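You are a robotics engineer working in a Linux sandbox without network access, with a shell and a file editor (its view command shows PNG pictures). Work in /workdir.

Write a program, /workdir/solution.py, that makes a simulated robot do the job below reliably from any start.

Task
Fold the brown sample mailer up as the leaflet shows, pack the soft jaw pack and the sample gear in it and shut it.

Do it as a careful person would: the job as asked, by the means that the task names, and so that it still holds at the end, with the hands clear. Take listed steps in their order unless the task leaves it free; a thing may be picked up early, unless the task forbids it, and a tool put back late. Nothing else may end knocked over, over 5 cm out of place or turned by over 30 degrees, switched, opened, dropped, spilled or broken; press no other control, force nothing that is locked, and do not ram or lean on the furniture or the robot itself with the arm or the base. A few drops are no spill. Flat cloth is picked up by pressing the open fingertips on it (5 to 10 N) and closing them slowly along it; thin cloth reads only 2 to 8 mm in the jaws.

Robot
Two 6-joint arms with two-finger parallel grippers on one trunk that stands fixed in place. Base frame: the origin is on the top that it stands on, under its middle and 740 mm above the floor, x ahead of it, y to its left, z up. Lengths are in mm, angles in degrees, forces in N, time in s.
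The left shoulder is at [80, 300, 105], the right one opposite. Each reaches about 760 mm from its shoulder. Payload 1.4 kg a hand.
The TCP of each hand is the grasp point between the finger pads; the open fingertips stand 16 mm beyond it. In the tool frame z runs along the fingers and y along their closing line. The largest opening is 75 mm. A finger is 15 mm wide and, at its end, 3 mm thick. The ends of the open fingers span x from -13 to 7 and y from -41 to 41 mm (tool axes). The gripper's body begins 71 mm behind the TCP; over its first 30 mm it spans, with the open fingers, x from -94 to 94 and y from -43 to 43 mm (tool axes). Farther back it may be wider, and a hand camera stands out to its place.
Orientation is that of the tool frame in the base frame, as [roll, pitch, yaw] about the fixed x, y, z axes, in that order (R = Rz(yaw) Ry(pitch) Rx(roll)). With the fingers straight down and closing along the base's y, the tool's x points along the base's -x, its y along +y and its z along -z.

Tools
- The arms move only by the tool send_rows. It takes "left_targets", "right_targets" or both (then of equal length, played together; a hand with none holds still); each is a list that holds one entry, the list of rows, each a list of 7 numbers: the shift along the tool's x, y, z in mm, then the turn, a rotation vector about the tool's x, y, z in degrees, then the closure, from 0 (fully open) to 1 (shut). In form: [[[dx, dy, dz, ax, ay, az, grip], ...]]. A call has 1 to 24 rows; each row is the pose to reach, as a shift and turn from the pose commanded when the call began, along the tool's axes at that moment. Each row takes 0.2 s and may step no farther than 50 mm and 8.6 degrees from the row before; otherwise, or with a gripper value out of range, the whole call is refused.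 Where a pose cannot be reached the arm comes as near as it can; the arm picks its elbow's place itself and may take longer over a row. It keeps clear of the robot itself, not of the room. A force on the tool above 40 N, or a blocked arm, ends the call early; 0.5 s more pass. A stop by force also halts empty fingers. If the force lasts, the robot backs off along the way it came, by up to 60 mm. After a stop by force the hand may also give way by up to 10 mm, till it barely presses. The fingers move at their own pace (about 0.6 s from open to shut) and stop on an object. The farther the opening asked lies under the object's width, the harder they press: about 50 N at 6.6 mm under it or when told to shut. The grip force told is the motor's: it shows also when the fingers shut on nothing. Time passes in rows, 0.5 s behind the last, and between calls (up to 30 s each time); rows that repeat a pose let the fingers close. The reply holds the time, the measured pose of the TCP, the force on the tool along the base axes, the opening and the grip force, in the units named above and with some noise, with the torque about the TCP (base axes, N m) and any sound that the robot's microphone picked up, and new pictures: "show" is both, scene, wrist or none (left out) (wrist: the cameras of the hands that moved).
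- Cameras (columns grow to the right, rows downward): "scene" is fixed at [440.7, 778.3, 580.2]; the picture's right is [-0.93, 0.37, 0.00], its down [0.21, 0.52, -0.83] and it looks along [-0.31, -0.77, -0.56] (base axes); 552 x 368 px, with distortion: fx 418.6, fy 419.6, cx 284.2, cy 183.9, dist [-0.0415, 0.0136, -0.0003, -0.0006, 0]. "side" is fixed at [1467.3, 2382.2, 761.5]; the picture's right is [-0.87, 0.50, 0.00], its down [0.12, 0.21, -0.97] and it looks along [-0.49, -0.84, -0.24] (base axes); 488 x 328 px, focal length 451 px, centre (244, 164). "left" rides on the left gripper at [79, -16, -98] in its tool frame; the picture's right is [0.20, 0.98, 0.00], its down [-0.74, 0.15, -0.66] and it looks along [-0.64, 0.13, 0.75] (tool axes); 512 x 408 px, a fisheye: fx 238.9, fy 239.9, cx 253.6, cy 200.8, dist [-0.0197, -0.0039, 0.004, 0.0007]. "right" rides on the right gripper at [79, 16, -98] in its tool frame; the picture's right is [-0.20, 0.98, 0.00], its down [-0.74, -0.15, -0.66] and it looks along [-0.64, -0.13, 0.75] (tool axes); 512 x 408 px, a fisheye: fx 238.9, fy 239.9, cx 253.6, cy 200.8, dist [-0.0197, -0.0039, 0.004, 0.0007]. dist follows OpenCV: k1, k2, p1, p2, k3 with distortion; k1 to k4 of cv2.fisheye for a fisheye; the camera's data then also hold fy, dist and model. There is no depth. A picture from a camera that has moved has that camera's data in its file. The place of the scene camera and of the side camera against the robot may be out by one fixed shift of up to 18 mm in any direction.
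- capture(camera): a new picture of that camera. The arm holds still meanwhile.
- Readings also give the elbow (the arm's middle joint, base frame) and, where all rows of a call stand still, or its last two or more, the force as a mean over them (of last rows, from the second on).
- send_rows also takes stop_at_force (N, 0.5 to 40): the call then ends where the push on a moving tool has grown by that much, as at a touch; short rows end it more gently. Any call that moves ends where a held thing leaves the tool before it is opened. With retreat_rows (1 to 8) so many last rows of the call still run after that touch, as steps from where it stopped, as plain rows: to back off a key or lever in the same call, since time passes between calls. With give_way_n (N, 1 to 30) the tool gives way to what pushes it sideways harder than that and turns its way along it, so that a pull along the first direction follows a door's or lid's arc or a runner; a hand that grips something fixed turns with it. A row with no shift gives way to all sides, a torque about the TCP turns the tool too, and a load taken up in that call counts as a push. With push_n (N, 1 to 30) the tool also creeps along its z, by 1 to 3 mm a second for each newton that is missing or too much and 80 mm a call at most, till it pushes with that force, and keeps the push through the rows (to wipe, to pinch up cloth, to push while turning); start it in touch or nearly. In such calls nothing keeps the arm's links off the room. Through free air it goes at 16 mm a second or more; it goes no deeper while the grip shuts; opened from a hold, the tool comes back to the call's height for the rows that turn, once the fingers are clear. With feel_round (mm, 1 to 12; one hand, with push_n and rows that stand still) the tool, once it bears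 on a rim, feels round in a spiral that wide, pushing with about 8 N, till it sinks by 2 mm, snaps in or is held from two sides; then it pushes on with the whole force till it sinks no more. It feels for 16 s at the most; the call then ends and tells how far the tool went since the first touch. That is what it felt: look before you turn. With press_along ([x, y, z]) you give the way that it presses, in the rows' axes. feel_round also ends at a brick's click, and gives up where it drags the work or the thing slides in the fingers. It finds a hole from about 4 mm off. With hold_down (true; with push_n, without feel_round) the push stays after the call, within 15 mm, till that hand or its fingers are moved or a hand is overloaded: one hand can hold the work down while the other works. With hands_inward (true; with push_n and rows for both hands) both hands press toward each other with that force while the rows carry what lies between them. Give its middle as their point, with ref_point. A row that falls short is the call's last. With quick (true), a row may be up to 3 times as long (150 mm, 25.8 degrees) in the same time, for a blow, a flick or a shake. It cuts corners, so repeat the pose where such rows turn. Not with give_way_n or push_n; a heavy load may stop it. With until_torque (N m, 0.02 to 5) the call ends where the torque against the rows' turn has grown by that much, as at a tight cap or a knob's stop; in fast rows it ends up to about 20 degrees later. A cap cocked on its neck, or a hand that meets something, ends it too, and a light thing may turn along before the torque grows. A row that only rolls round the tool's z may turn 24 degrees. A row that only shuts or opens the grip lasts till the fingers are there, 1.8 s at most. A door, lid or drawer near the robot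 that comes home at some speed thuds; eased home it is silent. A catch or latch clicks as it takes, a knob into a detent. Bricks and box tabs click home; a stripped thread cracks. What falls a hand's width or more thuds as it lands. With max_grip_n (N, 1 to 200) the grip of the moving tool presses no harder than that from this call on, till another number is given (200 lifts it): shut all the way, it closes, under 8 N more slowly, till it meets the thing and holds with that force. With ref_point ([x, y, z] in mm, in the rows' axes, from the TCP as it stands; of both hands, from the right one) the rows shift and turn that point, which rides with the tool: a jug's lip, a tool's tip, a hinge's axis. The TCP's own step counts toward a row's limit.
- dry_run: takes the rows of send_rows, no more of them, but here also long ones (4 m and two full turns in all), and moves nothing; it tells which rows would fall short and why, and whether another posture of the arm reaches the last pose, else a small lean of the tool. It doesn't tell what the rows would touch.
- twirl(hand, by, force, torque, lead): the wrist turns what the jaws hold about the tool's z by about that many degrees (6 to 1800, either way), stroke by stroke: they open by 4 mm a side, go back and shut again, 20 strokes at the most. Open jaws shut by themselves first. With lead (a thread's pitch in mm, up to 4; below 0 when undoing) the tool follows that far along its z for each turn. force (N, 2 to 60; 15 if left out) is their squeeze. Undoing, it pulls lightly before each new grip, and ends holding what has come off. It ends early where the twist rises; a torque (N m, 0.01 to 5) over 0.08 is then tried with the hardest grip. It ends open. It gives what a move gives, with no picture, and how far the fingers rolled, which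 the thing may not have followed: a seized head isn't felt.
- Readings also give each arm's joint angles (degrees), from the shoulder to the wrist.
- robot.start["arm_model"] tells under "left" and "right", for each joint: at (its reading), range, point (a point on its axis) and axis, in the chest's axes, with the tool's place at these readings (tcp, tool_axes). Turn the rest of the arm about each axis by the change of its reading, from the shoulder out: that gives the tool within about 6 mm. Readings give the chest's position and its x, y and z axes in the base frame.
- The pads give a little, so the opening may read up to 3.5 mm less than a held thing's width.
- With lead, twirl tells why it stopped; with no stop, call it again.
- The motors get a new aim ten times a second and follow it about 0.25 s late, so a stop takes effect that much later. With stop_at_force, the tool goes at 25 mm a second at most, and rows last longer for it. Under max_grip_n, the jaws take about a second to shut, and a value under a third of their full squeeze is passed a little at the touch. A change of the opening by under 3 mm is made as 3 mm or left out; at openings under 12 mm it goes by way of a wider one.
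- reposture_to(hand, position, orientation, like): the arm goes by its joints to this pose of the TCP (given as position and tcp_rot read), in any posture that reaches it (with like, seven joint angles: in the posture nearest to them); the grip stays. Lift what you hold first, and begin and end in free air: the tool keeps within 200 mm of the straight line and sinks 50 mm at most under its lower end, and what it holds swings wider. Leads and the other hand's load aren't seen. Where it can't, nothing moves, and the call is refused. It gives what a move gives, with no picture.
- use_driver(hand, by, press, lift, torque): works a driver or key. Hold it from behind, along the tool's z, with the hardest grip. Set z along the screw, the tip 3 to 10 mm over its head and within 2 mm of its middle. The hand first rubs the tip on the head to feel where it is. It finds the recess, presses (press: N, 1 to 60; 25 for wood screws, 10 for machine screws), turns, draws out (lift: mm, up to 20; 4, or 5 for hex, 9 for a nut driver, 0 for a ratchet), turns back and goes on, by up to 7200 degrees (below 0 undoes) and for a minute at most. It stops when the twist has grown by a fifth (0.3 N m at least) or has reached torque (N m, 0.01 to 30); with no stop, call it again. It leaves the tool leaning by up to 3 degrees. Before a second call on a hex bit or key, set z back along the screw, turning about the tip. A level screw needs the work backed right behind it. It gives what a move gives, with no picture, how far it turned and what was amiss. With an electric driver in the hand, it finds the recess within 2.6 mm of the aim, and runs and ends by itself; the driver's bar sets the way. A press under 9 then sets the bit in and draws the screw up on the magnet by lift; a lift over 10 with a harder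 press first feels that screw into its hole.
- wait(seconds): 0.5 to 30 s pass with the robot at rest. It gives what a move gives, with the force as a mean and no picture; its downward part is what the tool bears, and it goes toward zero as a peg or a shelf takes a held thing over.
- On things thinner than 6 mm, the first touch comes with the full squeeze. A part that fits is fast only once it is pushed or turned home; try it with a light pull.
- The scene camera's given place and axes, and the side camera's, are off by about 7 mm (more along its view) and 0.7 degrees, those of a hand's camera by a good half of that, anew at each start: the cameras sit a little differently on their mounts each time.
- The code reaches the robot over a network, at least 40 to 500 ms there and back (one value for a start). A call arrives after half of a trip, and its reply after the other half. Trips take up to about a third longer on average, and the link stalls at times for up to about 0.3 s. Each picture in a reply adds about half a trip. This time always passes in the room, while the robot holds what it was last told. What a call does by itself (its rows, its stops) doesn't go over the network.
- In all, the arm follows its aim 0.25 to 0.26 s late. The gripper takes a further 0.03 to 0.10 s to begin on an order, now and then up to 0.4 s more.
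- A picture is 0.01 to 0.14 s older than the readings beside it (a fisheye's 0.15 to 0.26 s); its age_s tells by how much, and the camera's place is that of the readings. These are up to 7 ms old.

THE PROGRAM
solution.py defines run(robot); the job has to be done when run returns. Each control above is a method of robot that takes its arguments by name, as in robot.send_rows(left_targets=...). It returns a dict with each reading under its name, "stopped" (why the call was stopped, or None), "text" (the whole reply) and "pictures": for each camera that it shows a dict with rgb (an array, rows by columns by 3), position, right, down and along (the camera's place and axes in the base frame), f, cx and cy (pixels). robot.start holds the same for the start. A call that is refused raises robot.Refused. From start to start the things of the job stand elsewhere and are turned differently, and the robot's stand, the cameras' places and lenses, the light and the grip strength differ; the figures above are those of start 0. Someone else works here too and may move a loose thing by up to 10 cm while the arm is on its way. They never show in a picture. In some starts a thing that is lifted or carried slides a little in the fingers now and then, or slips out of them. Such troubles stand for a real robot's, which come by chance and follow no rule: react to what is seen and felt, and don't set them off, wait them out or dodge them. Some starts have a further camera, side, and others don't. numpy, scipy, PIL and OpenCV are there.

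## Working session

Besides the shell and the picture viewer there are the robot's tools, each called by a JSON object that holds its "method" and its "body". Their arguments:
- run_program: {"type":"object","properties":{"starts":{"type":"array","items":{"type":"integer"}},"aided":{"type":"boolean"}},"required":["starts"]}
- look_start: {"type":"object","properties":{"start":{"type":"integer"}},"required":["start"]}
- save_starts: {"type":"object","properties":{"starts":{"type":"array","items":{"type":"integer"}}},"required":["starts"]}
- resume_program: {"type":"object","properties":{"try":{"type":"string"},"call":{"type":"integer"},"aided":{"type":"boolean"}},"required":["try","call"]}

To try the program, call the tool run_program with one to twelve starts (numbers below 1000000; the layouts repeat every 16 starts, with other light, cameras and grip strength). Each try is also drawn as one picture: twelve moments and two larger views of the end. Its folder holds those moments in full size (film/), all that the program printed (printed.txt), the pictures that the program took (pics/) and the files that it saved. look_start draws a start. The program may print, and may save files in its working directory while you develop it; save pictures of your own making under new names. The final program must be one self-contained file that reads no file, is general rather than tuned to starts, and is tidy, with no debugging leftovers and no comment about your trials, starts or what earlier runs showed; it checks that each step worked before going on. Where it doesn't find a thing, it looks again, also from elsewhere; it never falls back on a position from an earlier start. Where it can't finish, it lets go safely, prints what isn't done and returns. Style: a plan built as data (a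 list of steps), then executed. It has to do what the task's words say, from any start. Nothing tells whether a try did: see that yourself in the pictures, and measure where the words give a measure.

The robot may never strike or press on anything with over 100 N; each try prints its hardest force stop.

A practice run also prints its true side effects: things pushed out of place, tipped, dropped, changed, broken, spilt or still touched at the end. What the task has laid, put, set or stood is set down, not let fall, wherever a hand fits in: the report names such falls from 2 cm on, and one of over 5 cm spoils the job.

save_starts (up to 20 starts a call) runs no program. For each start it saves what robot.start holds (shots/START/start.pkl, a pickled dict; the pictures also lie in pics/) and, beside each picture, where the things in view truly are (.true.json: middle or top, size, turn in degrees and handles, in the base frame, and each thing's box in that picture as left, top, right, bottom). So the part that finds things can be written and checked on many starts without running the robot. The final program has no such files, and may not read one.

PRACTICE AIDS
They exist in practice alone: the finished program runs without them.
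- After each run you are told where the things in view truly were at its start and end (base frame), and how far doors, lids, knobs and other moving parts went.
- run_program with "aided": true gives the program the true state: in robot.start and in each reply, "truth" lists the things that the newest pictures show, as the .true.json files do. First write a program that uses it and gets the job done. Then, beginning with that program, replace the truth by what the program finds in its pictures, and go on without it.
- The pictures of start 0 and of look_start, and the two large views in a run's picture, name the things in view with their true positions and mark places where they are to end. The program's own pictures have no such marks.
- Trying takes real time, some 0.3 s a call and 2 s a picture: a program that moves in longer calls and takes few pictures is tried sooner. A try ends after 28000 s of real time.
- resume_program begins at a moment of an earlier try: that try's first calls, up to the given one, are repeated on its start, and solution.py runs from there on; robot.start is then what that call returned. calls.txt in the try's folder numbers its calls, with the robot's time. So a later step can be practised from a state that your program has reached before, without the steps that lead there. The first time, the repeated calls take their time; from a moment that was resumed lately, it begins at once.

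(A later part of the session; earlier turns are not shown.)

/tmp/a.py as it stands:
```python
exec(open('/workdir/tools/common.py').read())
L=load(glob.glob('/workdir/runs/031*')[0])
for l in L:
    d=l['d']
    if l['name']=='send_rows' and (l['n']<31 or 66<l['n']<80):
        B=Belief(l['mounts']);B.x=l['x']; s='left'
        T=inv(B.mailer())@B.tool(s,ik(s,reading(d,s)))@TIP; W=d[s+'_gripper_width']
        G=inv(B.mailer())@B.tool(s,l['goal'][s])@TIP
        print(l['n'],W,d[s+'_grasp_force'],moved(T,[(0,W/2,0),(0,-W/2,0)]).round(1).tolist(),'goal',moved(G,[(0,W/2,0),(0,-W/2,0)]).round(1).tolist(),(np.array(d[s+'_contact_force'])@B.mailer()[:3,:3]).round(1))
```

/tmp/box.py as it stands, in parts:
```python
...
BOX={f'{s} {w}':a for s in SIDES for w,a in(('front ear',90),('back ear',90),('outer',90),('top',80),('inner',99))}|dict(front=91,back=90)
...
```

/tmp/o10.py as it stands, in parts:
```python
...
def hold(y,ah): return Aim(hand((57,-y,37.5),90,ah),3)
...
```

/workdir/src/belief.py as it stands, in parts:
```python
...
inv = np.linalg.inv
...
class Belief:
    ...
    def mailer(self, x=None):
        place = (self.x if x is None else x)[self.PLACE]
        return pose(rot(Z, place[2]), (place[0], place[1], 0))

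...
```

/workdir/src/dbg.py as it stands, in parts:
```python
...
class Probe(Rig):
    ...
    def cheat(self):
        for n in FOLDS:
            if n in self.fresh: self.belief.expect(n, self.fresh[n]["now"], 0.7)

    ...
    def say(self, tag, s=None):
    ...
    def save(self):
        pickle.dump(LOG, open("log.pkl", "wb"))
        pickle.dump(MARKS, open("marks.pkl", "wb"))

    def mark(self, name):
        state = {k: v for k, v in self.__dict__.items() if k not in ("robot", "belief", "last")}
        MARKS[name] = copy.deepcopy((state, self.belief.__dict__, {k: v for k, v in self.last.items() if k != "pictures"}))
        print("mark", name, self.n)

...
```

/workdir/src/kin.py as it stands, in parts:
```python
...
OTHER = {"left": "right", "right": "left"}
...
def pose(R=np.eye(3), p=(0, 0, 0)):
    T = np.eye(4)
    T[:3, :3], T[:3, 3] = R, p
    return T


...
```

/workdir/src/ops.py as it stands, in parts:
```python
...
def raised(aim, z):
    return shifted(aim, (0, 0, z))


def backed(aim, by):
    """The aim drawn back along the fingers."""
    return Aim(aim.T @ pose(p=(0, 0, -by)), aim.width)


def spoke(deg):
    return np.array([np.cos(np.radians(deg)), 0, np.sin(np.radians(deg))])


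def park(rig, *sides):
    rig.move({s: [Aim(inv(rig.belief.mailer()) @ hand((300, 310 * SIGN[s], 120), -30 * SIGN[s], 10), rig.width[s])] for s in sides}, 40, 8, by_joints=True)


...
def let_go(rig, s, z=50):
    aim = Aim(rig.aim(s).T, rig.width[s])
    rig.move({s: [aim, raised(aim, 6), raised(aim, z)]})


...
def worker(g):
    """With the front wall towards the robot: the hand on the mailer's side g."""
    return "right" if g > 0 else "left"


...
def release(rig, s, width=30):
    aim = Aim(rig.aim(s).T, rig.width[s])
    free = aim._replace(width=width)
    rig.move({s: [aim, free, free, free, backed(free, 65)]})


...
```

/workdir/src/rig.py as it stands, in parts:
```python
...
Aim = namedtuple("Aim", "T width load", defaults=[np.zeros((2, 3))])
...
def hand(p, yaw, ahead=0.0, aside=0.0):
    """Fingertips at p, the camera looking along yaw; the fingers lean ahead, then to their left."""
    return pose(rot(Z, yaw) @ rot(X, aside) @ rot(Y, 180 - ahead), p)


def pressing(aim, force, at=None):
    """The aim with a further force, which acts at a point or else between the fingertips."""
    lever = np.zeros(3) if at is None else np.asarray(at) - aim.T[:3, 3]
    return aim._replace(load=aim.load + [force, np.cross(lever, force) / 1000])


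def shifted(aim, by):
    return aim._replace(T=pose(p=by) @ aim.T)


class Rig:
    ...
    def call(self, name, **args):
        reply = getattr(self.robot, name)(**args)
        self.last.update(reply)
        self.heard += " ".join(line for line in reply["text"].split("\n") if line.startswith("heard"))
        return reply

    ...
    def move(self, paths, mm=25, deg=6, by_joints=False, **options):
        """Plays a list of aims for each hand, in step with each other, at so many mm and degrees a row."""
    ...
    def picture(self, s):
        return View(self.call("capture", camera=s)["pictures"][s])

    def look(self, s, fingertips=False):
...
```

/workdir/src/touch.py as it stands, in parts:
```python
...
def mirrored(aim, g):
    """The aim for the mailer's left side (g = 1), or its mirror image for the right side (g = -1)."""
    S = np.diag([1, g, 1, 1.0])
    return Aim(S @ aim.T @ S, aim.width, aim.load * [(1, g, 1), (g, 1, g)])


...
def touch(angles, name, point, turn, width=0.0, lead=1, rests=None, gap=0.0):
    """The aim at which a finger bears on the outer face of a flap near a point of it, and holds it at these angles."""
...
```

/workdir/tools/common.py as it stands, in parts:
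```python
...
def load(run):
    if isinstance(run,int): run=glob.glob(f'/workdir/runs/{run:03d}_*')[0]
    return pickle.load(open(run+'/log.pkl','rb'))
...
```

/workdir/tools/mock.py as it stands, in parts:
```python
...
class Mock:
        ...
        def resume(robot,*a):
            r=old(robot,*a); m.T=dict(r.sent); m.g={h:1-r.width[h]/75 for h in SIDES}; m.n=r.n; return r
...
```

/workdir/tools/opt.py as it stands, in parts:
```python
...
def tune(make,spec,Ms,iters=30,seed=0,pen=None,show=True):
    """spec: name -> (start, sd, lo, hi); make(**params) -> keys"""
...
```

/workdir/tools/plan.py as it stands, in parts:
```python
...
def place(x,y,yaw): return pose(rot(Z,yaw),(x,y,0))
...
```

```bash
cd /workdir; cat tools/opt.py tools/mock.py tools/show.py tools/common.py tools/mk.sh; cat /tmp/box.py; cat /tmp/o10.py; cat /tmp/b.py; ls runs | tail -8; ls runs/050_start4 runs/050_start4/film
```

```text
"""fast signed clearances + a small CMA optimiser. keys = [(aims{side:Aim}, angles, skip{side:panels})]"""
exec(open('/workdir/tools/plan.py').read())
from scipy.spatial import ConvexHull
_FZ=np.array([(x,y*np.interp(z,[-62,-40,-20,0,16],[24,21,12,6,2.5]),z) for z in(-62,-50,-40,-20,0,16) for x in(np.interp(z,[-50,-40,-20,0,16],[-92,-62,-35,-17,-4]),7) for y in(0,1)])
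def _hull(P):
    e=ConvexHull(P).equations; return e[np.unique(e.round(3),axis=0,return_index=True)[1]]
_H=[_hull(_FZ[(_FZ[:,2]>=a)&(_FZ[:,2]<=b)]) for a,b in((-20,16),(-40,-20),(-62,-40))]
def sd_box(p,lo,hi):
    d=np.maximum(np.array(lo)-p,p-np.array(hi)); return np.sqrt((np.maximum(d,0)**2).sum(1))+np.minimum(d.max(1),0)
def sd_cyl(p,a,b,r):
    a=np.array(a,float); u=np.array(b,float)-a; L=np.sqrt(u@u); u/=L; v=p-a; t=v@u
    d1=np.sqrt(np.maximum((v*v).sum(1)-t*t,0))-r; d2=abs(t-L/2)-L/2
    return np.hypot(np.maximum(d1,0),np.maximum(d2,0))+np.minimum(np.maximum(d1,d2),0)
loc=lambda F,p:(p-F[:3,3])@F[:3,:3]
_C=dict(f=_F[::7],plate=shell((-94,7),(-45,45),(-86,-62),16),cyl=cyl((-44,0,-86),(-44,0,-195),29,25)[::2],cam=shell((72,96),(-12,12),(-120,-96),24),motor=cyl((-30,0,74),(-100,0,74),32,30)[::2],pitch=cyl((0,-35,0),(0,35,0),32,35)[::2],fore=cyl((-60,0,40),(-60,0,245),28,40)[::3])
class Arm:
    def __init__(a,s,aim,M):
        a.s=s; a.T=M@aim.T@inv(TIP); a.q=ik(s,a.T); a.o=aim.width/2
        if a.q is None: return
        a.P=fk(s,a.q,True)[1]; cy=-16*SIGN[s]
        a.fing=tr(a.T,np.r_[_C['f']+(0,a.o,0),(_C['f']+(0,a.o,0))*(1,-1,1)])
        a.hand=tr(a.T,np.r_[_C['plate'],_C['cam']+(0,cy,0)])
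        a.body=np.r_[a.hand,tr(a.T,_C['cyl']),tr(a.P[2],np.r_[_C['motor'],_C['pitch']])]; a.fore=tr(a.P[1],_C['fore'])
    def fingers(a,p):
        p=loc(a.T,p); p[:,1]=abs(p[:,1])-a.o
        return np.min([(p@h[:,:3].T+h[:,3]).max(1) for h in _H],0)
    def rest(a,p):
        t=loc(a.T,p); w=loc(a.P[2],p); cy=-16*SIGN[a.s]
        return dict(plate=sd_box(t,(-94,-45,-86),(7,45,-62)).min(),cyl=sd_cyl(t,(-44,0,-86),(-44,0,-195),29).min(),cam=min(sd_box(t,(72,cy-12,-120),(96,cy+12,-96)).min(),sd_cyl(t,(-15,0,-120),(84,cy,-108),6).min()),
            motor=min(sd_cyl(w,(-30,0,74),(-100,0,74),32).min(),sd_cyl(w,(0,-35,0),(0,35,0),32).min()),fore=sd_cyl(loc(a.P[1],p),(-60,0,40),(-60,0,245),28).min())
def _pts(o,st=9):
    g=box((o[:,0].min(),o[:,0].max()),(o[:,1].min(),o[:,1].max()),(1.5,1.5),14)[::2]; g=g[depth_inside(o,g[:,:2])>2]
    e=np.vstack([np.linspace(a,b,int(np.linalg.norm(b-a)/6)+2)[:-1] for a,b in zip(o,np.roll(o,-1,0))]); return np.r_[g,np.c_[e,np.full(len(e),1.5)]]
_PTS={n:_pts(PANELS[n][3]) for n in NAMES}; _LAB=np.concatenate([[i]*len(_PTS[n]) for i,n in enumerate(NAMES)]); _CACHE={}
def card(angles,M):
    k=(tuple(sorted(angles.items())),M.tobytes())
    if k not in _CACHE:
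        if len(_CACHE)>3000: _CACHE.clear()
        F=folded(angles); P=np.vstack([tr(M@F[n],_PTS[n]) for n in NAMES]); up=P[:,2]>4.5; _CACHE[k]=P[up],_LAB[up]
    return _CACHE[k]
def margins(aims,angles,M,skip=()):
    o={}; A={s:Arm(s,a,M) for s,a in aims.items()}; P,lab=card(angles,M)
    for s,a in A.items():
        c=s[0]
        if a.q is None: return {c+'reach':-100-np.linalg.norm(a.T[:3,3]-a.T[:3,2]*166-(60,300*SIGN[s],105))/10}
        m=np.minimum(a.q-LO,HI-a.q)-(0,0,15,0,10,0); o[f'{c}:q{m.argmin()+1}']=m.min()*1.5
        o[c+':floor']=a.body[:,2].min()-3
        B=np.r_[a.body,a.fing]; o[c+':pole']=(np.hypot(B[:,0],B[:,1])-np.where(B[:,2]<80,46,20)).min()-5
        o[c+':base']=np.hypot(np.maximum(np.hypot(B[:,0]-60,abs(B[:,1])-300)-45,0),np.maximum(B[:,2]-140,0)).min()-12
        H=np.r_[a.hand,a.fing]; o[c+':self']=min(sd_cyl(loc(a.P[1],H),(-60,0,40),(-60,0,245),28).min(),sd_cyl(loc(a.P[0],H),(0,0,0),(0,0,264),35).min())-5
        if len(P):
            r=a.rest(P); k=min(r,key=r.get); o[f'{c}:{k}/card']=r[k]-1.5
            keep=~np.isin(lab,[NAMES.index(n) for n in skip]); keep&=((P-a.T[:3,3])**2).sum(1)<130**2
            if keep.any(): d=a.fingers(P[keep]); o[f'{c}:fing/{NAMES[lab[keep][d.argmin()]]}']=(d.min()-1.5)*1.7
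    if len(A)==2:
        l,r=A.values(); v=[]
        for a,b in((l,r),(r,l)):
            B=np.r_[b.body,b.fing,b.fore]; v+=[*a.rest(B).values(),a.fingers(b.fing).min()]
        o['hh']=min(v)-10
    return o
def worst(keys,Ms,show=False):
    v=[]
    for aims,ang,skip in keys:
        o={}
        for M in Ms:
            for k,x in margins(aims,ang,M,skip).items(): o[k]=min(x,o.get(k,1e9))
        v+=list(o.values())
        if show: print('   ',' '.join(f'{k}={x:.0f}' for k,x in sorted(o.items(),key=lambda t:t[1])[:4]),*[a.T[:3,3].round() for a in aims.values()])
    v=np.array(v); m=v.min(); return m-4*np.log(np.exp(-(np.minimum(v,30)-m)/4).sum())*0.5,m
def cma(f,x0,sd,iters=40,lam=16,seed=0):
    rng=np.random.default_rng(seed); n=len(x0); m=np.array(x0,float); sd=np.array(sd,float); C=np.eye(n); mu=lam//2; w=np.log(mu+.5)-np.log(np.arange(1,mu+1)); w/=w.sum(); me=1/(w@w); sg=1.; ps=np.zeros(n); cs=(me+2)/(n+me+5); cm=min(.4,2*me/(n*n+me)+.05); best=(f(m),m)
    for it in range(iters):
        A=np.linalg.cholesky(C); z=rng.normal(size=(lam,n)); y=z@A.T; X_=m+sg*y*sd; v=np.array([f(x) for x in X_]); o=np.argsort(-v)[:mu]
        if v[o[0]]>best[0]: best=(v[o[0]],X_[o[0]])
        m=m+sg*(w@y[o])*sd; C=(1-cm)*C+cm*(y[o].T*w)@y[o]; ps=(1-cs)*ps+np.sqrt(cs*(2-cs)*me)*(w@z[o]); sg*=np.exp(cs/1.5*(np.linalg.norm(ps)/np.sqrt(n)-1))
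    return best
def tune(make,spec,Ms,iters=30,seed=0,pen=None,show=True):
    """spec: name -> (start, sd, lo, hi); make(**params) -> keys"""
    names=list(spec); S=np.array([spec[n] for n in names],float)
    def f(x):
        c=np.clip(x,S[:,2],S[:,3]); p=dict(zip(names,c))
        try: k=make(**p)
        except ValueError: return -500
        return worst(k,Ms)[0]-3*(((x-c)/S[:,1])**2).sum()-(pen(**p) if pen else 0)
    v,x=cma(f,S[:,0],S[:,1],iters,seed=seed); p={n:int(round(a)) for n,a in zip(names,np.clip(x,S[:,2],S[:,3]))}
    print(round(worst(make(**p),Ms)[1]),p,flush=True)
    if show: worst(make(**p),Ms,True)
    return p
def tip_slope(aim,angles,name,lead=0):
    """by how many degrees the finger's upper part stands off the panel it touches"""
    o=aim.width/2; P=np.vstack([FINGER*(1,k,1)+(0,k*o,0) for k in ((1,-1) if not lead else (lead,))]); h=-P[:,2]
    P=moved(inv(folded(angles)[name])@aim.T,P); m=(h>7)&(depth_inside(PANELS[name][3],P[:,:2])>-4); t=h<1
    return np.degrees(np.arcsin(np.clip((P[t,2].max()-P[m,2])/h[m],-1,1))).min() if m.any() else 40
"""Kinematic mock: checks every intended row (true pose) for limits and clearances. usage: mock.py start [v]"""
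exec(open('/workdir/tools/opt.py').read())
class Mock:
    class Refused(Exception): pass
    def __init__(s,n):
        s.start=pickle.load(open(f'/workdir/shots/{n}/start.pkl','rb'))
        s.start['truth']=json.load(open(f'/workdir/shots/{n}/pics/000_scene.true.json'))['things']
        s.T={h:from_rpy(s.start[h+'_position'],s.start[h+'_tcp_rot']) for h in SIDES}; s.g={h:0 for h in SIDES}; s.t=0; s.n=0
    def rep(s):
        s.n+=1
        d=dict(s.start); d['time']=round(s.t,1)
        for h in SIDES:
            d[h+'_position']=list(s.T[h][:3,3]); d[h+'_tcp_rot']=list(rpy(s.T[h])); d[h+'_gripper_width']=75*(1-s.g[h])
        return d
    def reposture_to(s,hand,position,orientation,**k):
        s.T[hand]=from_rpy(position,orientation); return s.rep()
    def send_rows(s,left_targets=None,right_targets=None,**k):
        for h,r in (('left',left_targets),('right',right_targets)):
            if r: n=len(r[0]); r=r[0][-1]; s.T[h]=s.T[h]@pose(Rot.from_rotvec(np.radians(r[3:6])).as_matrix(),r[:3]); s.g[h]=r[6]
        s.t+=.5+.2*n
        return s.rep()
    def capture(s,camera): return s.rep()
    def wait(s,seconds):
        d=s.rep(); s.t+=seconds
        for h in SIDES:
            if 38<d[h+'_gripper_width']<46: d[h+'_gripper_width']=57
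        return d
    def dry_run(s,**k): return s.rep()
def instrument(G,m,LIM=8):
    R=G['Rig']; move,command=R.move,R.command; Q={}
    def cmd(self,s,q,load):
        Q.setdefault(s,[]).append(q); return command(self,s,q,load)
    def mv(self,paths,*a,**k):
        Q.clear(); w0=dict(self.width); out=move(self,paths,*a,**k); M=self.belief.mailer(); ang={n:round(v) for n,v in self.belief.angles().items()}; W={}
        transit=k.get('by_joints') or (len(a)>2 and a[2])
        for i in range(len(next(iter(Q.values())))):
            aims={s:Aim(inv(M)@self.belief.tool(s,Q[s][i] if s in Q else self.goal[s])@TIP,max(self.width[s],w0[s] if i<3 else 0)) for s in SIDES}
            for key,v in margins(aims,ang,M).items():
                if key!='hh' and key[0] not in [s[0] for s in Q]: continue
                if ('fing' in key and not transit) or v>=LIM or ('card' in key and a[:2]==(20,6)): continue
                W[key]=min(W.get(key,99),round(v))
        if W:
            f=sys._getframe(1); sys.stderr.write(f'call {m.n} {f.f_back.f_code.co_name}>{f.f_code.co_name}:{f.f_lineno} {"T" if transit else ""} {W}\n')
        return out
    R.move,R.command=mv,cmd
    R.look=lambda s,*a,**k:s.call("capture",camera="left") and dict(score=1,x=np.zeros(22)); R.picture=lambda s,*a,**k:s.call('capture',camera='left') and None
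    if 'Probe' in G:
        P=G['Probe']; P.cheat=lambda s:None; P.relook=lambda s,*a:[s.call("capture",camera="left") for _ in "ab"]; old=P.resume
        def resume(robot,*a):
            r=old(robot,*a); m.T=dict(r.sent); m.g={h:1-r.width[h]/75 for h in SIDES}; m.n=r.n; return r
        P.resume=resume; old2=P.resume_at
        def resume_at(robot,*a):
            r=old2(robot,*a); m.T=dict(r.sent); m.g={h:1-r.width[h]/75 for h in SIDES}; m.n=r.n; return r
        P.resume_at=resume_at
if __name__=='__main__':
    os.chdir('/tmp'); G={'__name__':'sol'}; exec(open('/workdir/solution.py').read(),G)
    if len(sys.argv)<3: G['print']=lambda *a,**k:None
    m=Mock(int(sys.argv[1])); instrument(G,m)
    G['run'](m); print('mock done',m.n,'calls',round(m.t),'s')
"""show.py RUN[_start] cols scale [crop=l,t,r,b] [ov] n n n : pictures of these calls from log.pkl -> pics/m.png"""
exec(open('/workdir/tools/common.py').read())
r=sys.argv[1]; run=glob.glob(f'/workdir/runs/{int(r.split("_")[0]):03d}_start'+(r.split('_')[1] if '_' in r else '*'))[0]
L={l['n']:l for l in load(run)}; cols,sc=int(sys.argv[2]),float(sys.argv[3]); A=sys.argv[4:]; crop=None; ov='ov' in A
for a in A:
    if a.startswith('crop='): crop=list(map(int,a[5:].split(',')))
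ims=[]
for n in [int(a) for a in A if a.isdigit()]:
    for k,p in L[n]['d']['pictures'].items():
        im=cv2.resize(np.asarray(p['rgb'])[...,::-1],None,fx=sc,fy=sc,interpolation=cv2.INTER_CUBIC if sc>1 else cv2.INTER_AREA)
        if ov and k in SIDES:
            l=L.get(n+1,L[n]); B=Belief(l['mounts']); B.x=l['x']; v=View(p); T=B.eye(k,ik(k,reading(L[n]['d'] if k+'_position' in L[n]['d'] else L[n-1]['d'],k)))
            m=match_edges(v,T,B.angles(),2.5); uv=v.project(edge_points(folded(B.angles()),T[:3,3])[0],T)
            for q,s,g in zip(uv,m['seen'],m['found']&(abs(m['offset'])<1.2)):
                if s: cv2.circle(im,tuple(int(round((u+.5)*sc-.5)) for u in q),1,(0,255,0) if g else (0,0,255),-1)
        c=crop or ([30,0,480,408] if k in SIDES else [0,0,552,368])
        im=im[int(c[1]*sc):int(c[3]*sc),int(c[0]*sc):int(c[2]*sc)].copy()
        cv2.putText(im,f'{n} {k}',(3,14),0,.5,(0,255,255),1); ims.append(im)
h=max(i.shape[0] for i in ims);w=max(i.shape[1] for i in ims)
W=np.zeros((h*((len(ims)+cols-1)//cols),w*cols,3),np.uint8)
for k,i in enumerate(ims): W[h*(k//cols):h*(k//cols)+i.shape[0],w*(k%cols):w*(k%cols)+i.shape[1]]=i
cv2.imwrite('/workdir/pics/m.png',W)
import sys, pickle, json, glob, os
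for f in ('kin','cam','model','track','belief'): exec(open(f'/workdir/src/{f}.py').read())
np.set_printoptions(precision=1,suppress=True,linewidth=200)
def load(run):
    if isinstance(run,int): run=glob.glob(f'/workdir/runs/{run:03d}_*')[0]
    return pickle.load(open(run+'/log.pkl','rb'))
def rectify(cam,F,x0,x1,y0,y1,s,T=None,grid=10):
    xs=np.arange(x0,x1,1/s);ys=np.arange(y0,y1,1/s)
    gx,gy=np.meshgrid(xs,ys)
    P=np.stack([gx,gy,0*gx],-1)@F[:3,:3].T+F[:3,3]
    uv=cam.project(P,T).astype(np.float32)
    im=cv2.remap(cam.rgb,uv[...,0],uv[...,1],cv2.INTER_CUBIC)[...,::-1].copy()
    if grid:
        ov=im.copy()
        for x in range(int(np.ceil(x0/grid))*grid,int(x1),grid):
            cv2.line(ov,(int((x-x0)*s),0),(int((x-x0)*s),im.shape[0]),(255,255,0) if x%(5*grid) else (0,0,255),1)
            if x%(2*grid)==0: cv2.putText(im,str(x),(int((x-x0)*s)+1,12),0,0.4,(255,0,0),1)
        for y in range(int(np.ceil(y0/grid))*grid,int(y1),grid):
            cv2.line(ov,(0,int((y-y0)*s)),(im.shape[1],int((y-y0)*s)),(255,255,0) if y%(5*grid) else (0,0,255),1)
            if y%(2*grid)==0: cv2.putText(im,str(y),(1,int((y-y0)*s)-1),0,0.4,(255,0,0),1)
        im=cv2.addWeighted(im,0.7,ov,0.3,0)
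    return im
def reading(d,s): return from_rpy(d[s+'_position'],d[s+'_tcp_rot'])
def overlay(view,fit,scale=2):
    im=cv2.resize(view.rgb[...,::-1],None,fx=scale,fy=scale,interpolation=cv2.INTER_CUBIC)
    T,a=fit['state']; P=edge_points(folded(a),T[:3,3])[0]; uv=view.project(P,T)
    for p,g,s in zip(uv,fit['good'],fit['seen']):
        if s: cv2.circle(im,tuple(int(round((v+.5)*scale-.5)) for v in p),1,(0,255,0) if g else (0,0,255),-1)
    return im
#!/bin/bash
# usage: mk.sh a b c -> solution.py from src/a.py src/b.py ...
cd /workdir; : > solution.py
for f in "$@"; do cat src/$f.py >> solution.py; printf '\n\n' >> solution.py; done
python3 -m py_compile solution.py
exec(open('/workdir/tools/opt.py').read())
BOX={f'{s} {w}':a for s in SIDES for w,a in(('front ear',90),('back ear',90),('outer',90),('top',80),('inner',99))}|dict(front=91,back=90)
UP=folded(BOX)
def on(name,ang,T): return folded(ang)[name]@inv(UP[name])@T
exec(open('/tmp/box.py').read())
def hold(y,ah): return Aim(hand((57,-y,37.5),90,ah),3)
def make(mx,L1,s,ah,yw,tl,y,hah):
    Ms[0]=place(mx,0,180); K=[]
    for L,w,f,yy,wd in((-25,0,-16,125,40),(-12,45,26,114,45),(L1,90,38,88,45),(L1,138,24,58,26),(L1,160,11,58,13)):
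        ang=dict(BOX,lid=L,tuck=5,**{'left wing':w,'right wing':95})
        p=moved(on('lid',ang,np.eye(4)),(-57+f,yy,63+s))
        T=pose(rot(Y,tl),p)@hand((0,0,0),270+yw,ah)@pose(p=(0,-wd/2,0))
        K.append(({'right':Aim(T,wd),'left':hold(y,hah)},ang,('left wing','front','lid','tuck')))
    return K
print(hand((0,0,0),270,0)[:3,1])
for fixed in(280,250):
  Ms=[None]
  tune(make,dict(mx=(fixed,1,fixed,fixed),L1=(0,5,-10,10),s=(76,2,70,78),ah=(50,3,47,60),yw=(0,8,-25,25),tl=(0,5,-15,15),y=(50,8,30,70),hah=(30,5,15,45)),Ms,25,0)
exec(open('/workdir/tools/common.py').read())
for r in sys.argv[1].split(','):
  L=load(glob.glob(f'/workdir/runs/{int(r):03d}_start*')[0]); o=[]
  for l in L:
    t=l['d'].get('truth') or []
    if l['d'].get('pictures'):
        for x in t:
            if x['name'].endswith(sys.argv[2]): o.append(f"{l['n']}:{x['now']:.1f}")
  print(r,*o)
045_start4
046_start4
047_start4
048_start4
049_start4
050_start4
cal.pkl
cal2.pkl
runs/050_start4:
calls.txt
film
film.png
log.pkl
marks.pkl
pics
printed.txt
solution.py

runs/050_start4/film:
00_453s.png
01_453s.png
02_478s.png
03_478s.png
04_478s.png
05_505s.png
06_505s.png
07_533s.png
08_533s.png
09_533s.png
10_542s.png
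11_542s.png
```

View /workdir/start0/pics/000_scene.png

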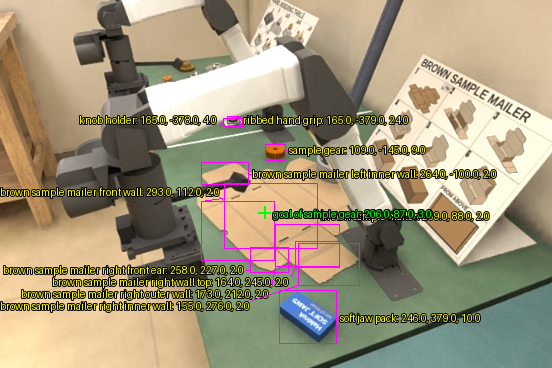

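View /workdir/runs/050_start4/film.png

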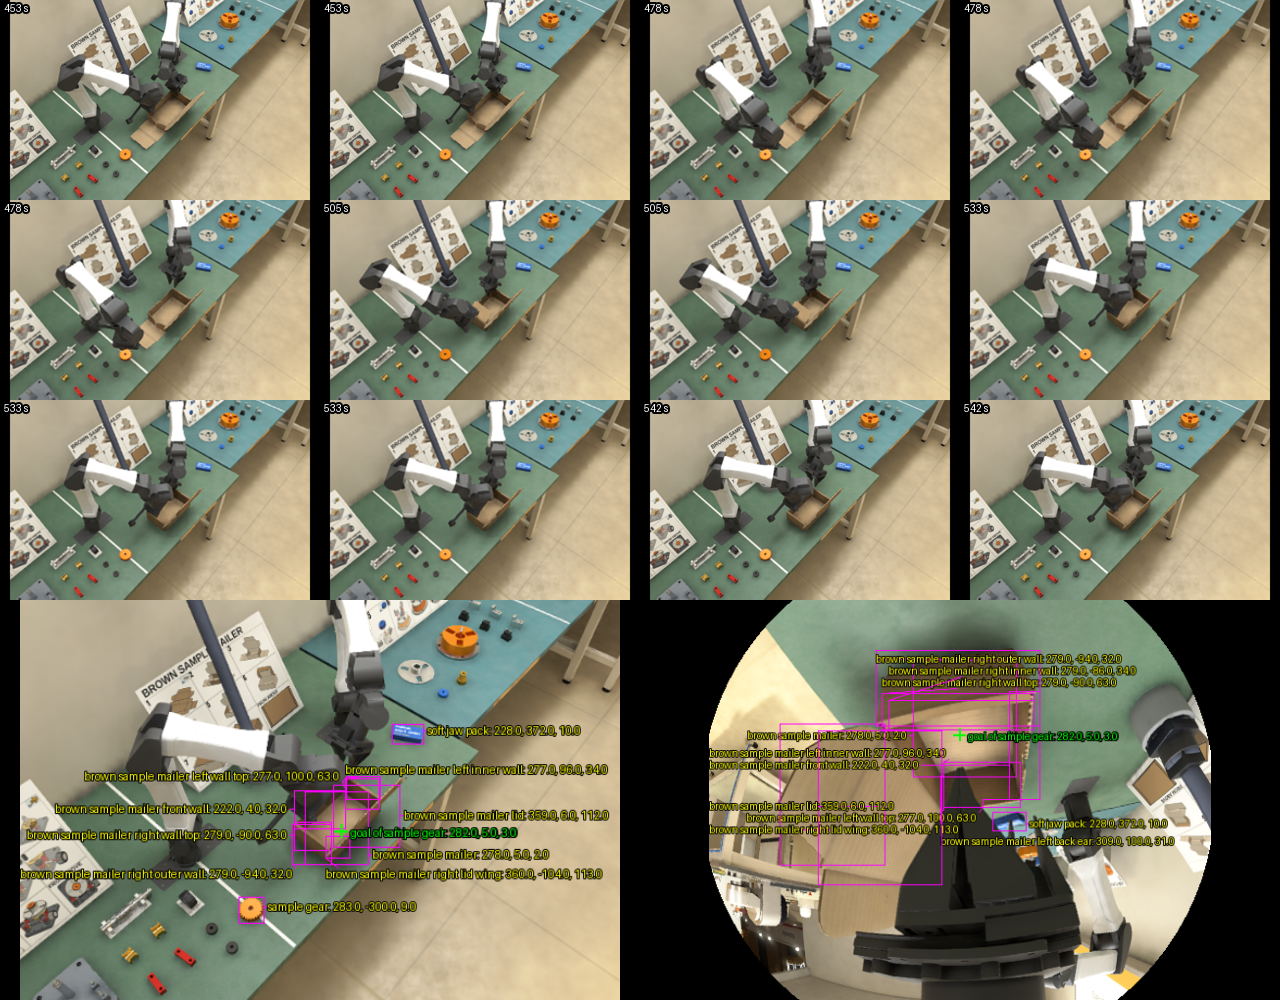

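```bash
cd /workdir; cat runs/050_start4/printed.txt; python3 -c "
import json
d=json.load(open('shots/4/pics/000_scene.true.json'))
for t in d['things']: print({k:v for k,v in t.items() if k!='box'})
print([k for k in d])
"; cat tools/plan.py | head -30
```

```text
217 front held: l(63,-62,29) e(4,-7,-6) w2.4/34 F(0,1,10) M(277, 8, 181, 2) lid=-25
223 roll 3: r(22,165,66) e(-3,2,-1) w45.1/0 F(-2,3,0) M(277, 8, 181, 1) lo=44 lt=10 li=27 lfe=86 lbe=83
225 roll 4: r(29,129,72) e(0,0,-1) w57.9/0 F(-1,1,0) lo=71 lt=7 li=22 lfe=88 lbe=87
228 roll 5: r(28,104,71) e(1,0,-1) w60.9/0 F(-0,0,1) M(277, 8, 181, 0) lo=89 lt=6 li=20 lbe=90
230 roll 6: r(26,86,66) e(1,2,0) w60.9/0 F(1,2,1) lt=29 li=32 lfe=90
232 roll 7: r(22,74,48) e(-1,-3,1) w54.9/0 F(-0,-0,2) lt=76
234 roll 8: r(18,76,34) e(-3,-11,4) w34.8/1 F(1,2,3) lt=99 li=49
236 roll 9: r(17,84,32) e(-1,-11,6) w20.4/10 F(0,1,3) li=63
238 squeezed: r(16,86,33) e(-2,-9,7) w16.6/55 F(2,3,5) lt=84 li=82
240 pushed: r(15,86,26) e(1,-9,6) w18.1/8 F(2,1,13) li=84
242 squeezed: r(16,89,26) e(-2,-6,0) w8.5/54 F(-0,-3,0) M(277, 7, 181, 0) lt=72 li=108
243 ! heard: click, click
244 pushed: r(16,91,23) e(2,-4,3) w9.3/10 F(2,-2,12) M(276, 7, 180, 0) back=89 lt=80 li=100
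248 pressed: r(6,97,62) e(1,3,-3) w0.0/7 F(0,0,16) M(277, 7, 180, 0)
251 free: M(278, 5, 181, 0)
mark rolled2 251
{'name': 'brown sample mailer', 'centre': [217.0, 94.0, 2.0], 'size': [196.0, 113.0, 3.0], 'yaw': 108.0, 'tilt': 0, 'foot_top_z': [0.0, 3.0]}
{'name': 'soft jaw pack', 'centre': [228.0, 372.0, 10.0], 'size': [85.0, 45.0, 20.0], 'yaw': 27.0, 'tilt': 0, 'foot_top_z': [0.0, 20.0]}
{'name': 'brown sample mailer inside', 'top': [213.0, 93.0, 3.0], 'size': [152.0, 86.0], 'yaw': 108.0}
{'name': 'sample gear', 'centre': [283.0, -300.0, 9.0], 'size': [52.0, 52.0, 18.0], 'yaw': 20.0, 'tilt': 0, 'foot_top_z': [0.0, 18.0]}
{'name': 'thumb nut', 'centre': [315.0, -388.0, 7.0], 'size': [24.0, 24.0, 14.0], 'yaw': 90.0, 'tilt': 0, 'foot_top_z': [0.0, 14.0]}
{'name': 'brown sample mailer right front ear', 'centre': [260.0, 235.0, 2.0], 'handles': [[250.0, 252.0, 2.0]], 'moves': 'turns', 'axis': [0.95, 0.32, 0.0], 'pivot': [270.0, 212.0, 2.0], 'now': -0.0, 'shut_open': [90.0, 0.0]}
{'name': 'thumb nut', 'centre': [250.0, -388.0, 7.0], 'size': [24.0, 24.0, 14.0], 'yaw': 90.0, 'tilt': 0, 'foot_top_z': [0.0, 14.0]}
{'name': 'brown sample mailer front wall', 'centre': [299.0, 122.0, 2.0], 'moves': 'turns', 'axis': [0.32, -0.95, 0.0], 'pivot': [271.0, 112.0, 2.0], 'now': 0.0, 'shut_open': [90.0, 0.0]}
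{'name': 'saddle clamp', 'centre': [255.0, -468.0, 8.0], 'size': [14.0, 48.0, 16.0], 'yaw': 97.0, 'tilt': 0, 'foot_top_z': [0.0, 16.0]}
{'name': 'brown sample mailer right outer wall', 'centre': [176.0, 216.0, 2.0], 'moves': 'turns', 'axis': [0.95, 0.32, 0.0], 'pivot': [186.0, 187.0, 2.0], 'now': 0.0, 'shut_open': [90.0, 0.0]}
{'name': 'brown sample mailer right wall top', 'centre': [166.0, 248.0, 2.0], 'moves': 'turns', 'axis': [0.95, 0.32, 0.0], 'pivot': [167.0, 245.0, 2.0], 'now': -0.0, 'shut_open': [90.0, 0.0]}
{'name': 'ribbed hand grip', 'centre': [165.0, -379.0, 24.0], 'size': [40.0, 40.0, 22.0], 'yaw': 90.0, 'tilt': 87, 'foot_top_z': [3.0, 44.0]}
{'name': 'brown sample mailer left inner wall', 'centre': [279.0, -92.0, 2.0], 'handles': [[286.0, -113.0, 2.0]], 'moves': 'turns', 'axis': [-0.95, -0.32, 0.0], 'pivot': [270.0, -63.0, 2.0], 'now': 0.0, 'shut_open': [90.0, 0.0]}
{'name': 'brown sample mailer right inner wall', 'centre': [155.0, 280.0, 2.0], 'handles': [[148.0, 301.0, 2.0]], 'moves': 'turns', 'axis': [0.95, 0.32, 0.0], 'pivot': [164.0, 252.0, 2.0], 'now': 0.0, 'shut_open': [90.0, 0.0]}
{'name': 'knob holder', 'centre': [165.0, -378.0, 4.0], 'size': [40.0, 52.0, 8.0], 'yaw': 90.0, 'tilt': 0, 'foot_top_z': [0.0, 8.0]}
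{'name': 'brown sample mailer left wall top', 'centre': [269.0, -60.0, 2.0], 'moves': 'turns', 'axis': [-0.95, -0.32, 0.0], 'pivot': [268.0, -57.0, 2.0], 'now': 0.0, 'shut_open': [90.0, 0.0]}
['time_s', 'things']
"""offline planning helpers"""
exec(open('/workdir/tools/common.py').read()); exec(open('/workdir/tools/geom.py').read())
exec(open('/workdir/src/rig.py').read()); exec(open('/workdir/src/prim.py').read())
import itertools
def body(s,a,M,margin=3):
    T=M@a.T@inv(TIP); q=ik(s,T)
    if q is None or (q<LO+margin).any() or (q>HI-margin).any(): return None
    return parts(s,T,1-a.width/75)
def place(x,y,yaw): return pose(rot(Z,yaw),(x,y,0))
def card_gap(P,M,angles,skip=()):
    """least distance of body points to the card: (fingers, rest), each (mm, part, panel)"""
    A,n=cloud(P); keep=A[:,2]<300; A,n=A[keep],n[keep]; F=folded(angles); fing=(n=='fp')|(n=='fm'); best=[(99,'',''),(99,'','')]
    for name in NAMES:
        p=moved(inv(M@F[name]),A); dz=abs(p[:,2]-1.5)-1.5; near=dz<60
        if not near.any(): continue
        d=np.full(len(A),99.); d[near]=np.hypot(np.maximum(dz[near],0),np.maximum(-depth_inside(PANELS[name][3],p[near,:2]),0))
        for k,m in enumerate((fing,~fing)):
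            if k==0 and name in skip: continue
            if m.any() and d[m].min()<best[k][0]: best[k]=(round(float(d[m].min()),1),str(n[m][d[m].argmin()]),name)
    return best
def own_base(P):
    A,n=cloud({k:v for k,v in P.items() if k not in('upper','fore')}); d=np.minimum(*[np.hypot(np.maximum(np.hypot(A[:,0]-60,A[:,1]-g*300)-45,0),np.maximum(A[:,2]-140,0)) for g in(1,-1)]); return d.min()
def self_gap(P):
    return gap({k:P[k] for k in('fp','fm','plate','cam')},{k:P[k] for k in('upper','fore')})[0]
def qof(s,a,M):
    return ik(s,M@a.T@inv(TIP))
def margin(s,a,M):
    q=qof(s,a,M)
    if q is None: return -99
    m=np.minimum(q-LO,HI-q); m[4]-=15; m[2]-=20
```

```bash
cd /workdir; cat > /tmp/o11.py <<'E'
exec(open('/tmp/box.py').read()); exec(open('/workdir/src/touch.py').read())
Ms=[place(280,0,180)]
print('pack')
def make(ah,yw,x,y):
    ang=dict(BOX,lid=-20,tuck=13)
    return [({'left':Aim(hand((x,y,z),180+yw,ah),w)},ang,()) for z,w in((7,57),(40,45),(85,45))]
tune(make,dict(ah=(25,5,10,40),yw=(0,1,0,0),x=(-4,4,-8,0),y=(-35,5,-45,-28)),Ms,12)
def make(ah,yw,x,y):
    ang=dict(BOX,lid=-20,tuck=13)
    return [({'right':Aim(hand((x,y,z),180+yw,ah),w)},ang,()) for z,w in((7,62),(40,52),(85,52))]
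tune(make,dict(ah=(25,5,10,40),yw=(0,10,-60,90),x=(-4,4,-12,8),y=(35,5,28,45)),Ms,15)
print('lid')
W={'left wing':92,'right wing':92}
def holder(hx,hy,ha,hs): return Aim(hand((hx,-96.5,66),180+hy,ha,hs),0)
def make(hx,hy,ha,hs,y1,yw,ah,as0,as1,y2,yw2,ah2,as2):
    K=[]; H=holder(hx,hy,ha,hs)
    for L in(-20,10,45,84):
        ang=dict(BOX,lid=L,tuck=13,**W)
        K.append(({'right':touch(ang,'lid',(-208,y1),(270+yw,ah,np.interp(L,[-20,84],[as0,as1]))),'left':H},ang,('lid','right top','right outer','right inner')))
    for L,T in((50,13),(85,30),(82,60),(62,82),(55,110),(65,106)):
        ang=dict(BOX,lid=L,tuck=T,**W)
        K.append(({'right':touch(ang,'tuck',(-268,y2),(270+yw2,ah2,as2)),'left':H},ang,('tuck','front','right top','right outer','right inner')))
    return K
print(hand((0,0,0),180,0,20)[:3,2],hand((0,0,0),270,0,20)[:3,2])
tune(make,dict(hx=(0,10,-20,25),hy=(0,15,-100,60),ha=(0,10,-30,50),hs=(-35,5,-50,0),y1=(0,1,-10,10),yw=(0,10,-40,40),ah=(40,8,15,60),as0=(35,8,20,60),as1=(0,8,-20,30),y2=(-30,1,-30,-25),yw2=(0,10,-60,40),ah2=(30,8,0,55),as2=(-20,3,-35,-15)),Ms,25)
E
OMP_NUM_THREADS=1 python3 /tmp/o11.py
```

```text
pack
14 {'ah': 27, 'yw': 0, 'x': -2, 'y': -28}
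    l:fing/right top=14 l:plate/card=20 l:floor=61 l:q3=67 [ -2. -28.   7.]
    l:plate/card=35 l:fing/right inner=35 l:q4=66 l:floor=94 [ -2. -28.  40.]
    l:plate/card=46 l:q4=51 l:fing/right inner=63 l:pole=111 [ -2. -28.  85.]
16 {'ah': 31, 'yw': -8, 'x': -10, 'y': 28}
    r:fing/lid=16 r:plate/card=16 r:floor=51 r:q3=69 [-10.  28.   7.]
    r:plate/card=31 r:fing/lid=32 r:q4=63 r:floor=84 [-10.  28.  40.]
    r:plate/card=40 r:q4=48 r:fing/tuck=51 r:pole=116 [-10.  28.  85.]
lid
[-0.  -0.3 -0.9] [ 0.3 -0.  -0.9]
1 {'hx': -14, 'hy': -9, 'ha': 11, 'hs': -44, 'y1': 0, 'yw': -13, 'ah': 49, 'as0': 60, 'as1': 12, 'y2': -28, 'yw2': -37, 'ah2': 48, 'as2': -22}
    r:plate/card=1 r:fing/tuck=3 r:q4=5 l:fing/right back ear=13 [-94.   0. 145.] [-14. -96.  66.]
    r:fing/tuck=10 l:fing/right wing=13 r:plate/card=18 r:q5=24 [-48.   0. 152.] [-14. -96.  66.]
    l:fing/right wing=13 r:fing/tuck=14 l:plate/card=37 r:plate/card=39 [  2.   0. 131.] [-14. -96.  66.]
    l:fing/right wing=8 r:fing/tuck=17 r:q3=44 r:cam/card=44 [31.  0. 78.] [-14. -96.  66.]
    l:fing/right wing=10 l:plate/card=42 r:fing/lid=47 l:q3=48 [ 59. -28. 158.] [-14. -96.  66.]
    l:fing/right wing=8 r:pole=19 r:q3=42 r:fing/lid=47 [ 90. -28.  60.] [-14. -96.  66.]
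    l:fing/right wing=8 r:pole=29 r:q3=40 r:floor=40 [ 79. -28.  49.] [-14. -96.  66.]
    l:fing/right wing=12 r:fing/lid=39 r:pole=42 r:q3=48 [ 66. -28.  84.] [-14. -96.  66.]
    l:fing/right wing=10 r:fing/lid=21 r:plate/card=38 l:q3=48 [ 46. -28.  88.] [-14. -96.  66.]
    l:fing/right wing=10 r:fing/lid=17 r:plate/card=34 r:q3=44 [ 52. -28.  70.] [-14. -96.  66.]
```

```bash
cd /workdir; cat > src/ops2.py <<'E'
def stow(rig, s, x, y, yaw, size, goal):
    def over(z, width):
        return Aim(inv(rig.belief.mailer()) @ hand((x, y, z), yaw, 28), width)

    def inside(z, width):
        return Aim(hand((*goal, z), 180, 28), width)

    rig.move({s: [over(90, 75)]}, 35, 8, by_joints=True)
    rig.picture(s)
    rig.move({s: [over(30, 75), over(6, 75)]}, 15, max_grip_n=25)
    rig.move({s: [over(6, 0)] * 5 + [over(30, 0)]}, 12)
    rig.picture(s); rig.say("lifted", s)
    rig.move({s: [over(88, 0)]})
    rig.move({s: [inside(88, 0)]}, 30, 7)
    rig.picture(s); rig.say("above", s)
    rig.move({s: [inside(20, 0)]}, 15)
    rig.move({s: [inside(8, 0), pressing(inside(8, 0), -2 * Z)]}, 6)
    rig.picture(s); rig.say("down", s)
    rig.move({s: [inside(9, size + 12)] * 3 + [backed(inside(9, size + 12), 30), inside(110, size + 12)]}, 15)
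    rig.picture(s); rig.say("out", s)


# The lid's angle, then the leading fingertip's place before the lid and along its crease, and the opening.
WING = np.array([(-25, -16, 125, 40), (-12, 26, 114, 45), (-8, 38, 88, 45), (-8, 24, 58, 26), (-8, 11, 58, 13)])


def fold_wing(rig, g):
    s, rest = worker(g), rig.belief.angles()["lid"]

    def push(u):
        lid, before, y, width = (np.interp(u, range(len(WING)), column) for column in WING.T)
        lid = np.interp(u, [0, 1], [rest, lid])
        p = (-57, y, 63) + 72 * spoke(90 - lid) + before * spoke(-lid)
        return mirrored(Aim(hand(p, 249, 60) @ pose(p=(0, -width / 2, 0)), width), g)

    rig.move({s: [shifted(push(0), (0, 70 * g, 20))]}, 35, 8, by_joints=True, max_grip_n=15)
    rig.move({s: [shifted(push(0), (-8, 40 * g, 0)), shifted(push(0), (-8, 0, 0))]})
    rig.picture(s); rig.say("behind", s)
    for k in range(1, len(WING)):
        rig.move({s: [push(u) for u in np.linspace(k - 1, k, 4)[1:]]}, mm=10)
        rig.picture(s); rig.say(f"wing {k}", s)
    rig.call("wait", seconds=4)
    rig.picture(s); rig.say("held", s)
    free = Aim(push(4).T @ pose(p=(0, -20 * g, 0)) , 65)
    rig.move({s: [push(3), free, free, shifted(free, (0, 80 * g, 15))]}, mm=15)
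    rig.picture(s); rig.say("free", s); rig.cheat()


def hold_front2(rig, g):
    s = worker(-g)

    def grasp(width=0, down=0):
        return mirrored(pressing(Aim(hand((57, -36, 36), 90, 28), width), (0, 0, -down)), g)

    rig.move({s: [backed(grasp(30), 60)]}, 35, 8, by_joints=True)
    rig.look(s)
    rig.move({s: [grasp(30)]}, max_grip_n=40)
    rig.move({s: [grasp()] * 4 + [grasp(0, 10)]})


LID = np.array([(-15, 13), (10, 16), (45, 19), (80, 23), (85, 30), (82, 60), (75, 72), (62, 82), (55, 92), (55, 110), (66, 105)])


def shut_lid(rig, g):
    s, angles = worker(g), rig.belief.angles()
    rests = {n: angles[n] for n in ("lid", "tuck")}

    def push(u, gap=0.0):
        lid, tuck = (np.interp(u, range(len(LID)), [rests[n], *column[1:]]) for n, column in zip(rests, LID.T))
        aim = touch(dict(back=90, lid=lid, tuck=tuck), "tuck", (-268, -28), (240, 45, np.interp(u, [0, 2, 5], [30, 10, -22])), rests=None if gap else rests, gap=gap)
        return mirrored(aim, g)

    holder = mirrored(Aim(hand((-10, -96.5, 65), 172, 10, -40), 0), g)
    rig.move({OTHER[s]: [backed(holder, 70)]}, 35, 8, by_joints=True)
    rig.look(OTHER[s])
    hold(rig, OTHER[s], holder, 18)
    rig.say("holder", OTHER[s])
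    rig.move({s: [shifted(push(0, 15), (0, 170 * g, 30))]}, 35, 8, by_joints=True)
    rig.move({s: [raised(push(0, 15), 30), push(0, 15)]})
    for k in range(1, len(LID)):
        rig.move({s: [push(u) for u in np.linspace(k - 1, k, 4)[1:]]}, mm=12)
        rig.picture(s); rig.say(f"lid {k}", s)
    free = push(len(LID), 12)
    top = mirrored(Aim(hand((38, -20, 66), 240, 30), 0), g)
    rig.move({s: [raised(free, 5), raised(free, 55), raised(top, 55)]}, mm=15)
    rig.picture(s); rig.say("above", s)
    rig.move({s: [top, pressing(top, (0, 0, -10))]}, mm=8)
    rig.call("wait", seconds=5)
    rig.picture(s); rig.say("pressed", s)
    let_go(rig, s)
    let_go(rig, OTHER[s])
    rig.picture(s); rig.say("free", s); rig.cheat()
E
cat > src/e18.py <<'E'
def run(robot):
    r = Probe.resume(robot, "050", "rolled2")
    try:
        park(r, "left", "right")
        stow(r, "left", 228, 372, 27, 45, (-3, -30))
        park(r, "left")
        stow(r, "right", 283, -300, 0, 52, (-6, 32))
        park(r, "right")
        r.mark("packed")
        for g in (1, -1):
            hold_front2(r, g)
            fold_wing(r, g)
            release(r, worker(-g))
            park(r, "left", "right")
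        r.mark("wings")
        shut_lid(r, 1)
    finally:
        r.save()
E
tools/mk.sh kin cam model track belief rig touch dbg ops ops2 e18; OMP_NUM_THREADS=1 python3 tools/mock.py 4
```

```text
call 253 run>stow:1081 T {'l:base': -6, 'l:self': 8}
call 255 run>stow:1083  {'l:base': -12, 'l:self': -9, 'l:q3': 7}
call 256 run>stow:1084  {'l:q3': 7, 'l:base': -12, 'l:self': 5}
call 258 run>stow:1086  {'l:base': -12, 'l:self': -10}
call 259 run>stow:1087  {'l:base': -3}
Traceback (most recent call last):
  File "/workdir/tools/mock.py", line 59, in <module>
    G['run'](m); print('mock done',m.n,'calls',round(m.t),'s')
    ~~~~~~~~^^^
  File "<string>", line 1183, in run
  File "<string>", line 1151, in shut_lid
  File "/workdir/tools/mock.py", line 34, in mv
    Q.clear(); w0=dict(self.width); out=move(self,paths,*a,**k); M=self.belief.mailer(); ang={n:round(v) for n,v in self.belief.angles().items()}; W={}
                                        ~~~~^^^^^^^^^^^^^^^^^^^
  File "<string>", line 550, in move
  File "<string>", line 521, in solve
sol.Trouble: the right hand cannot reach [-141.  142.  225.] [  5.2  30.5  49.2  91.7  38.4 -37.2]
```

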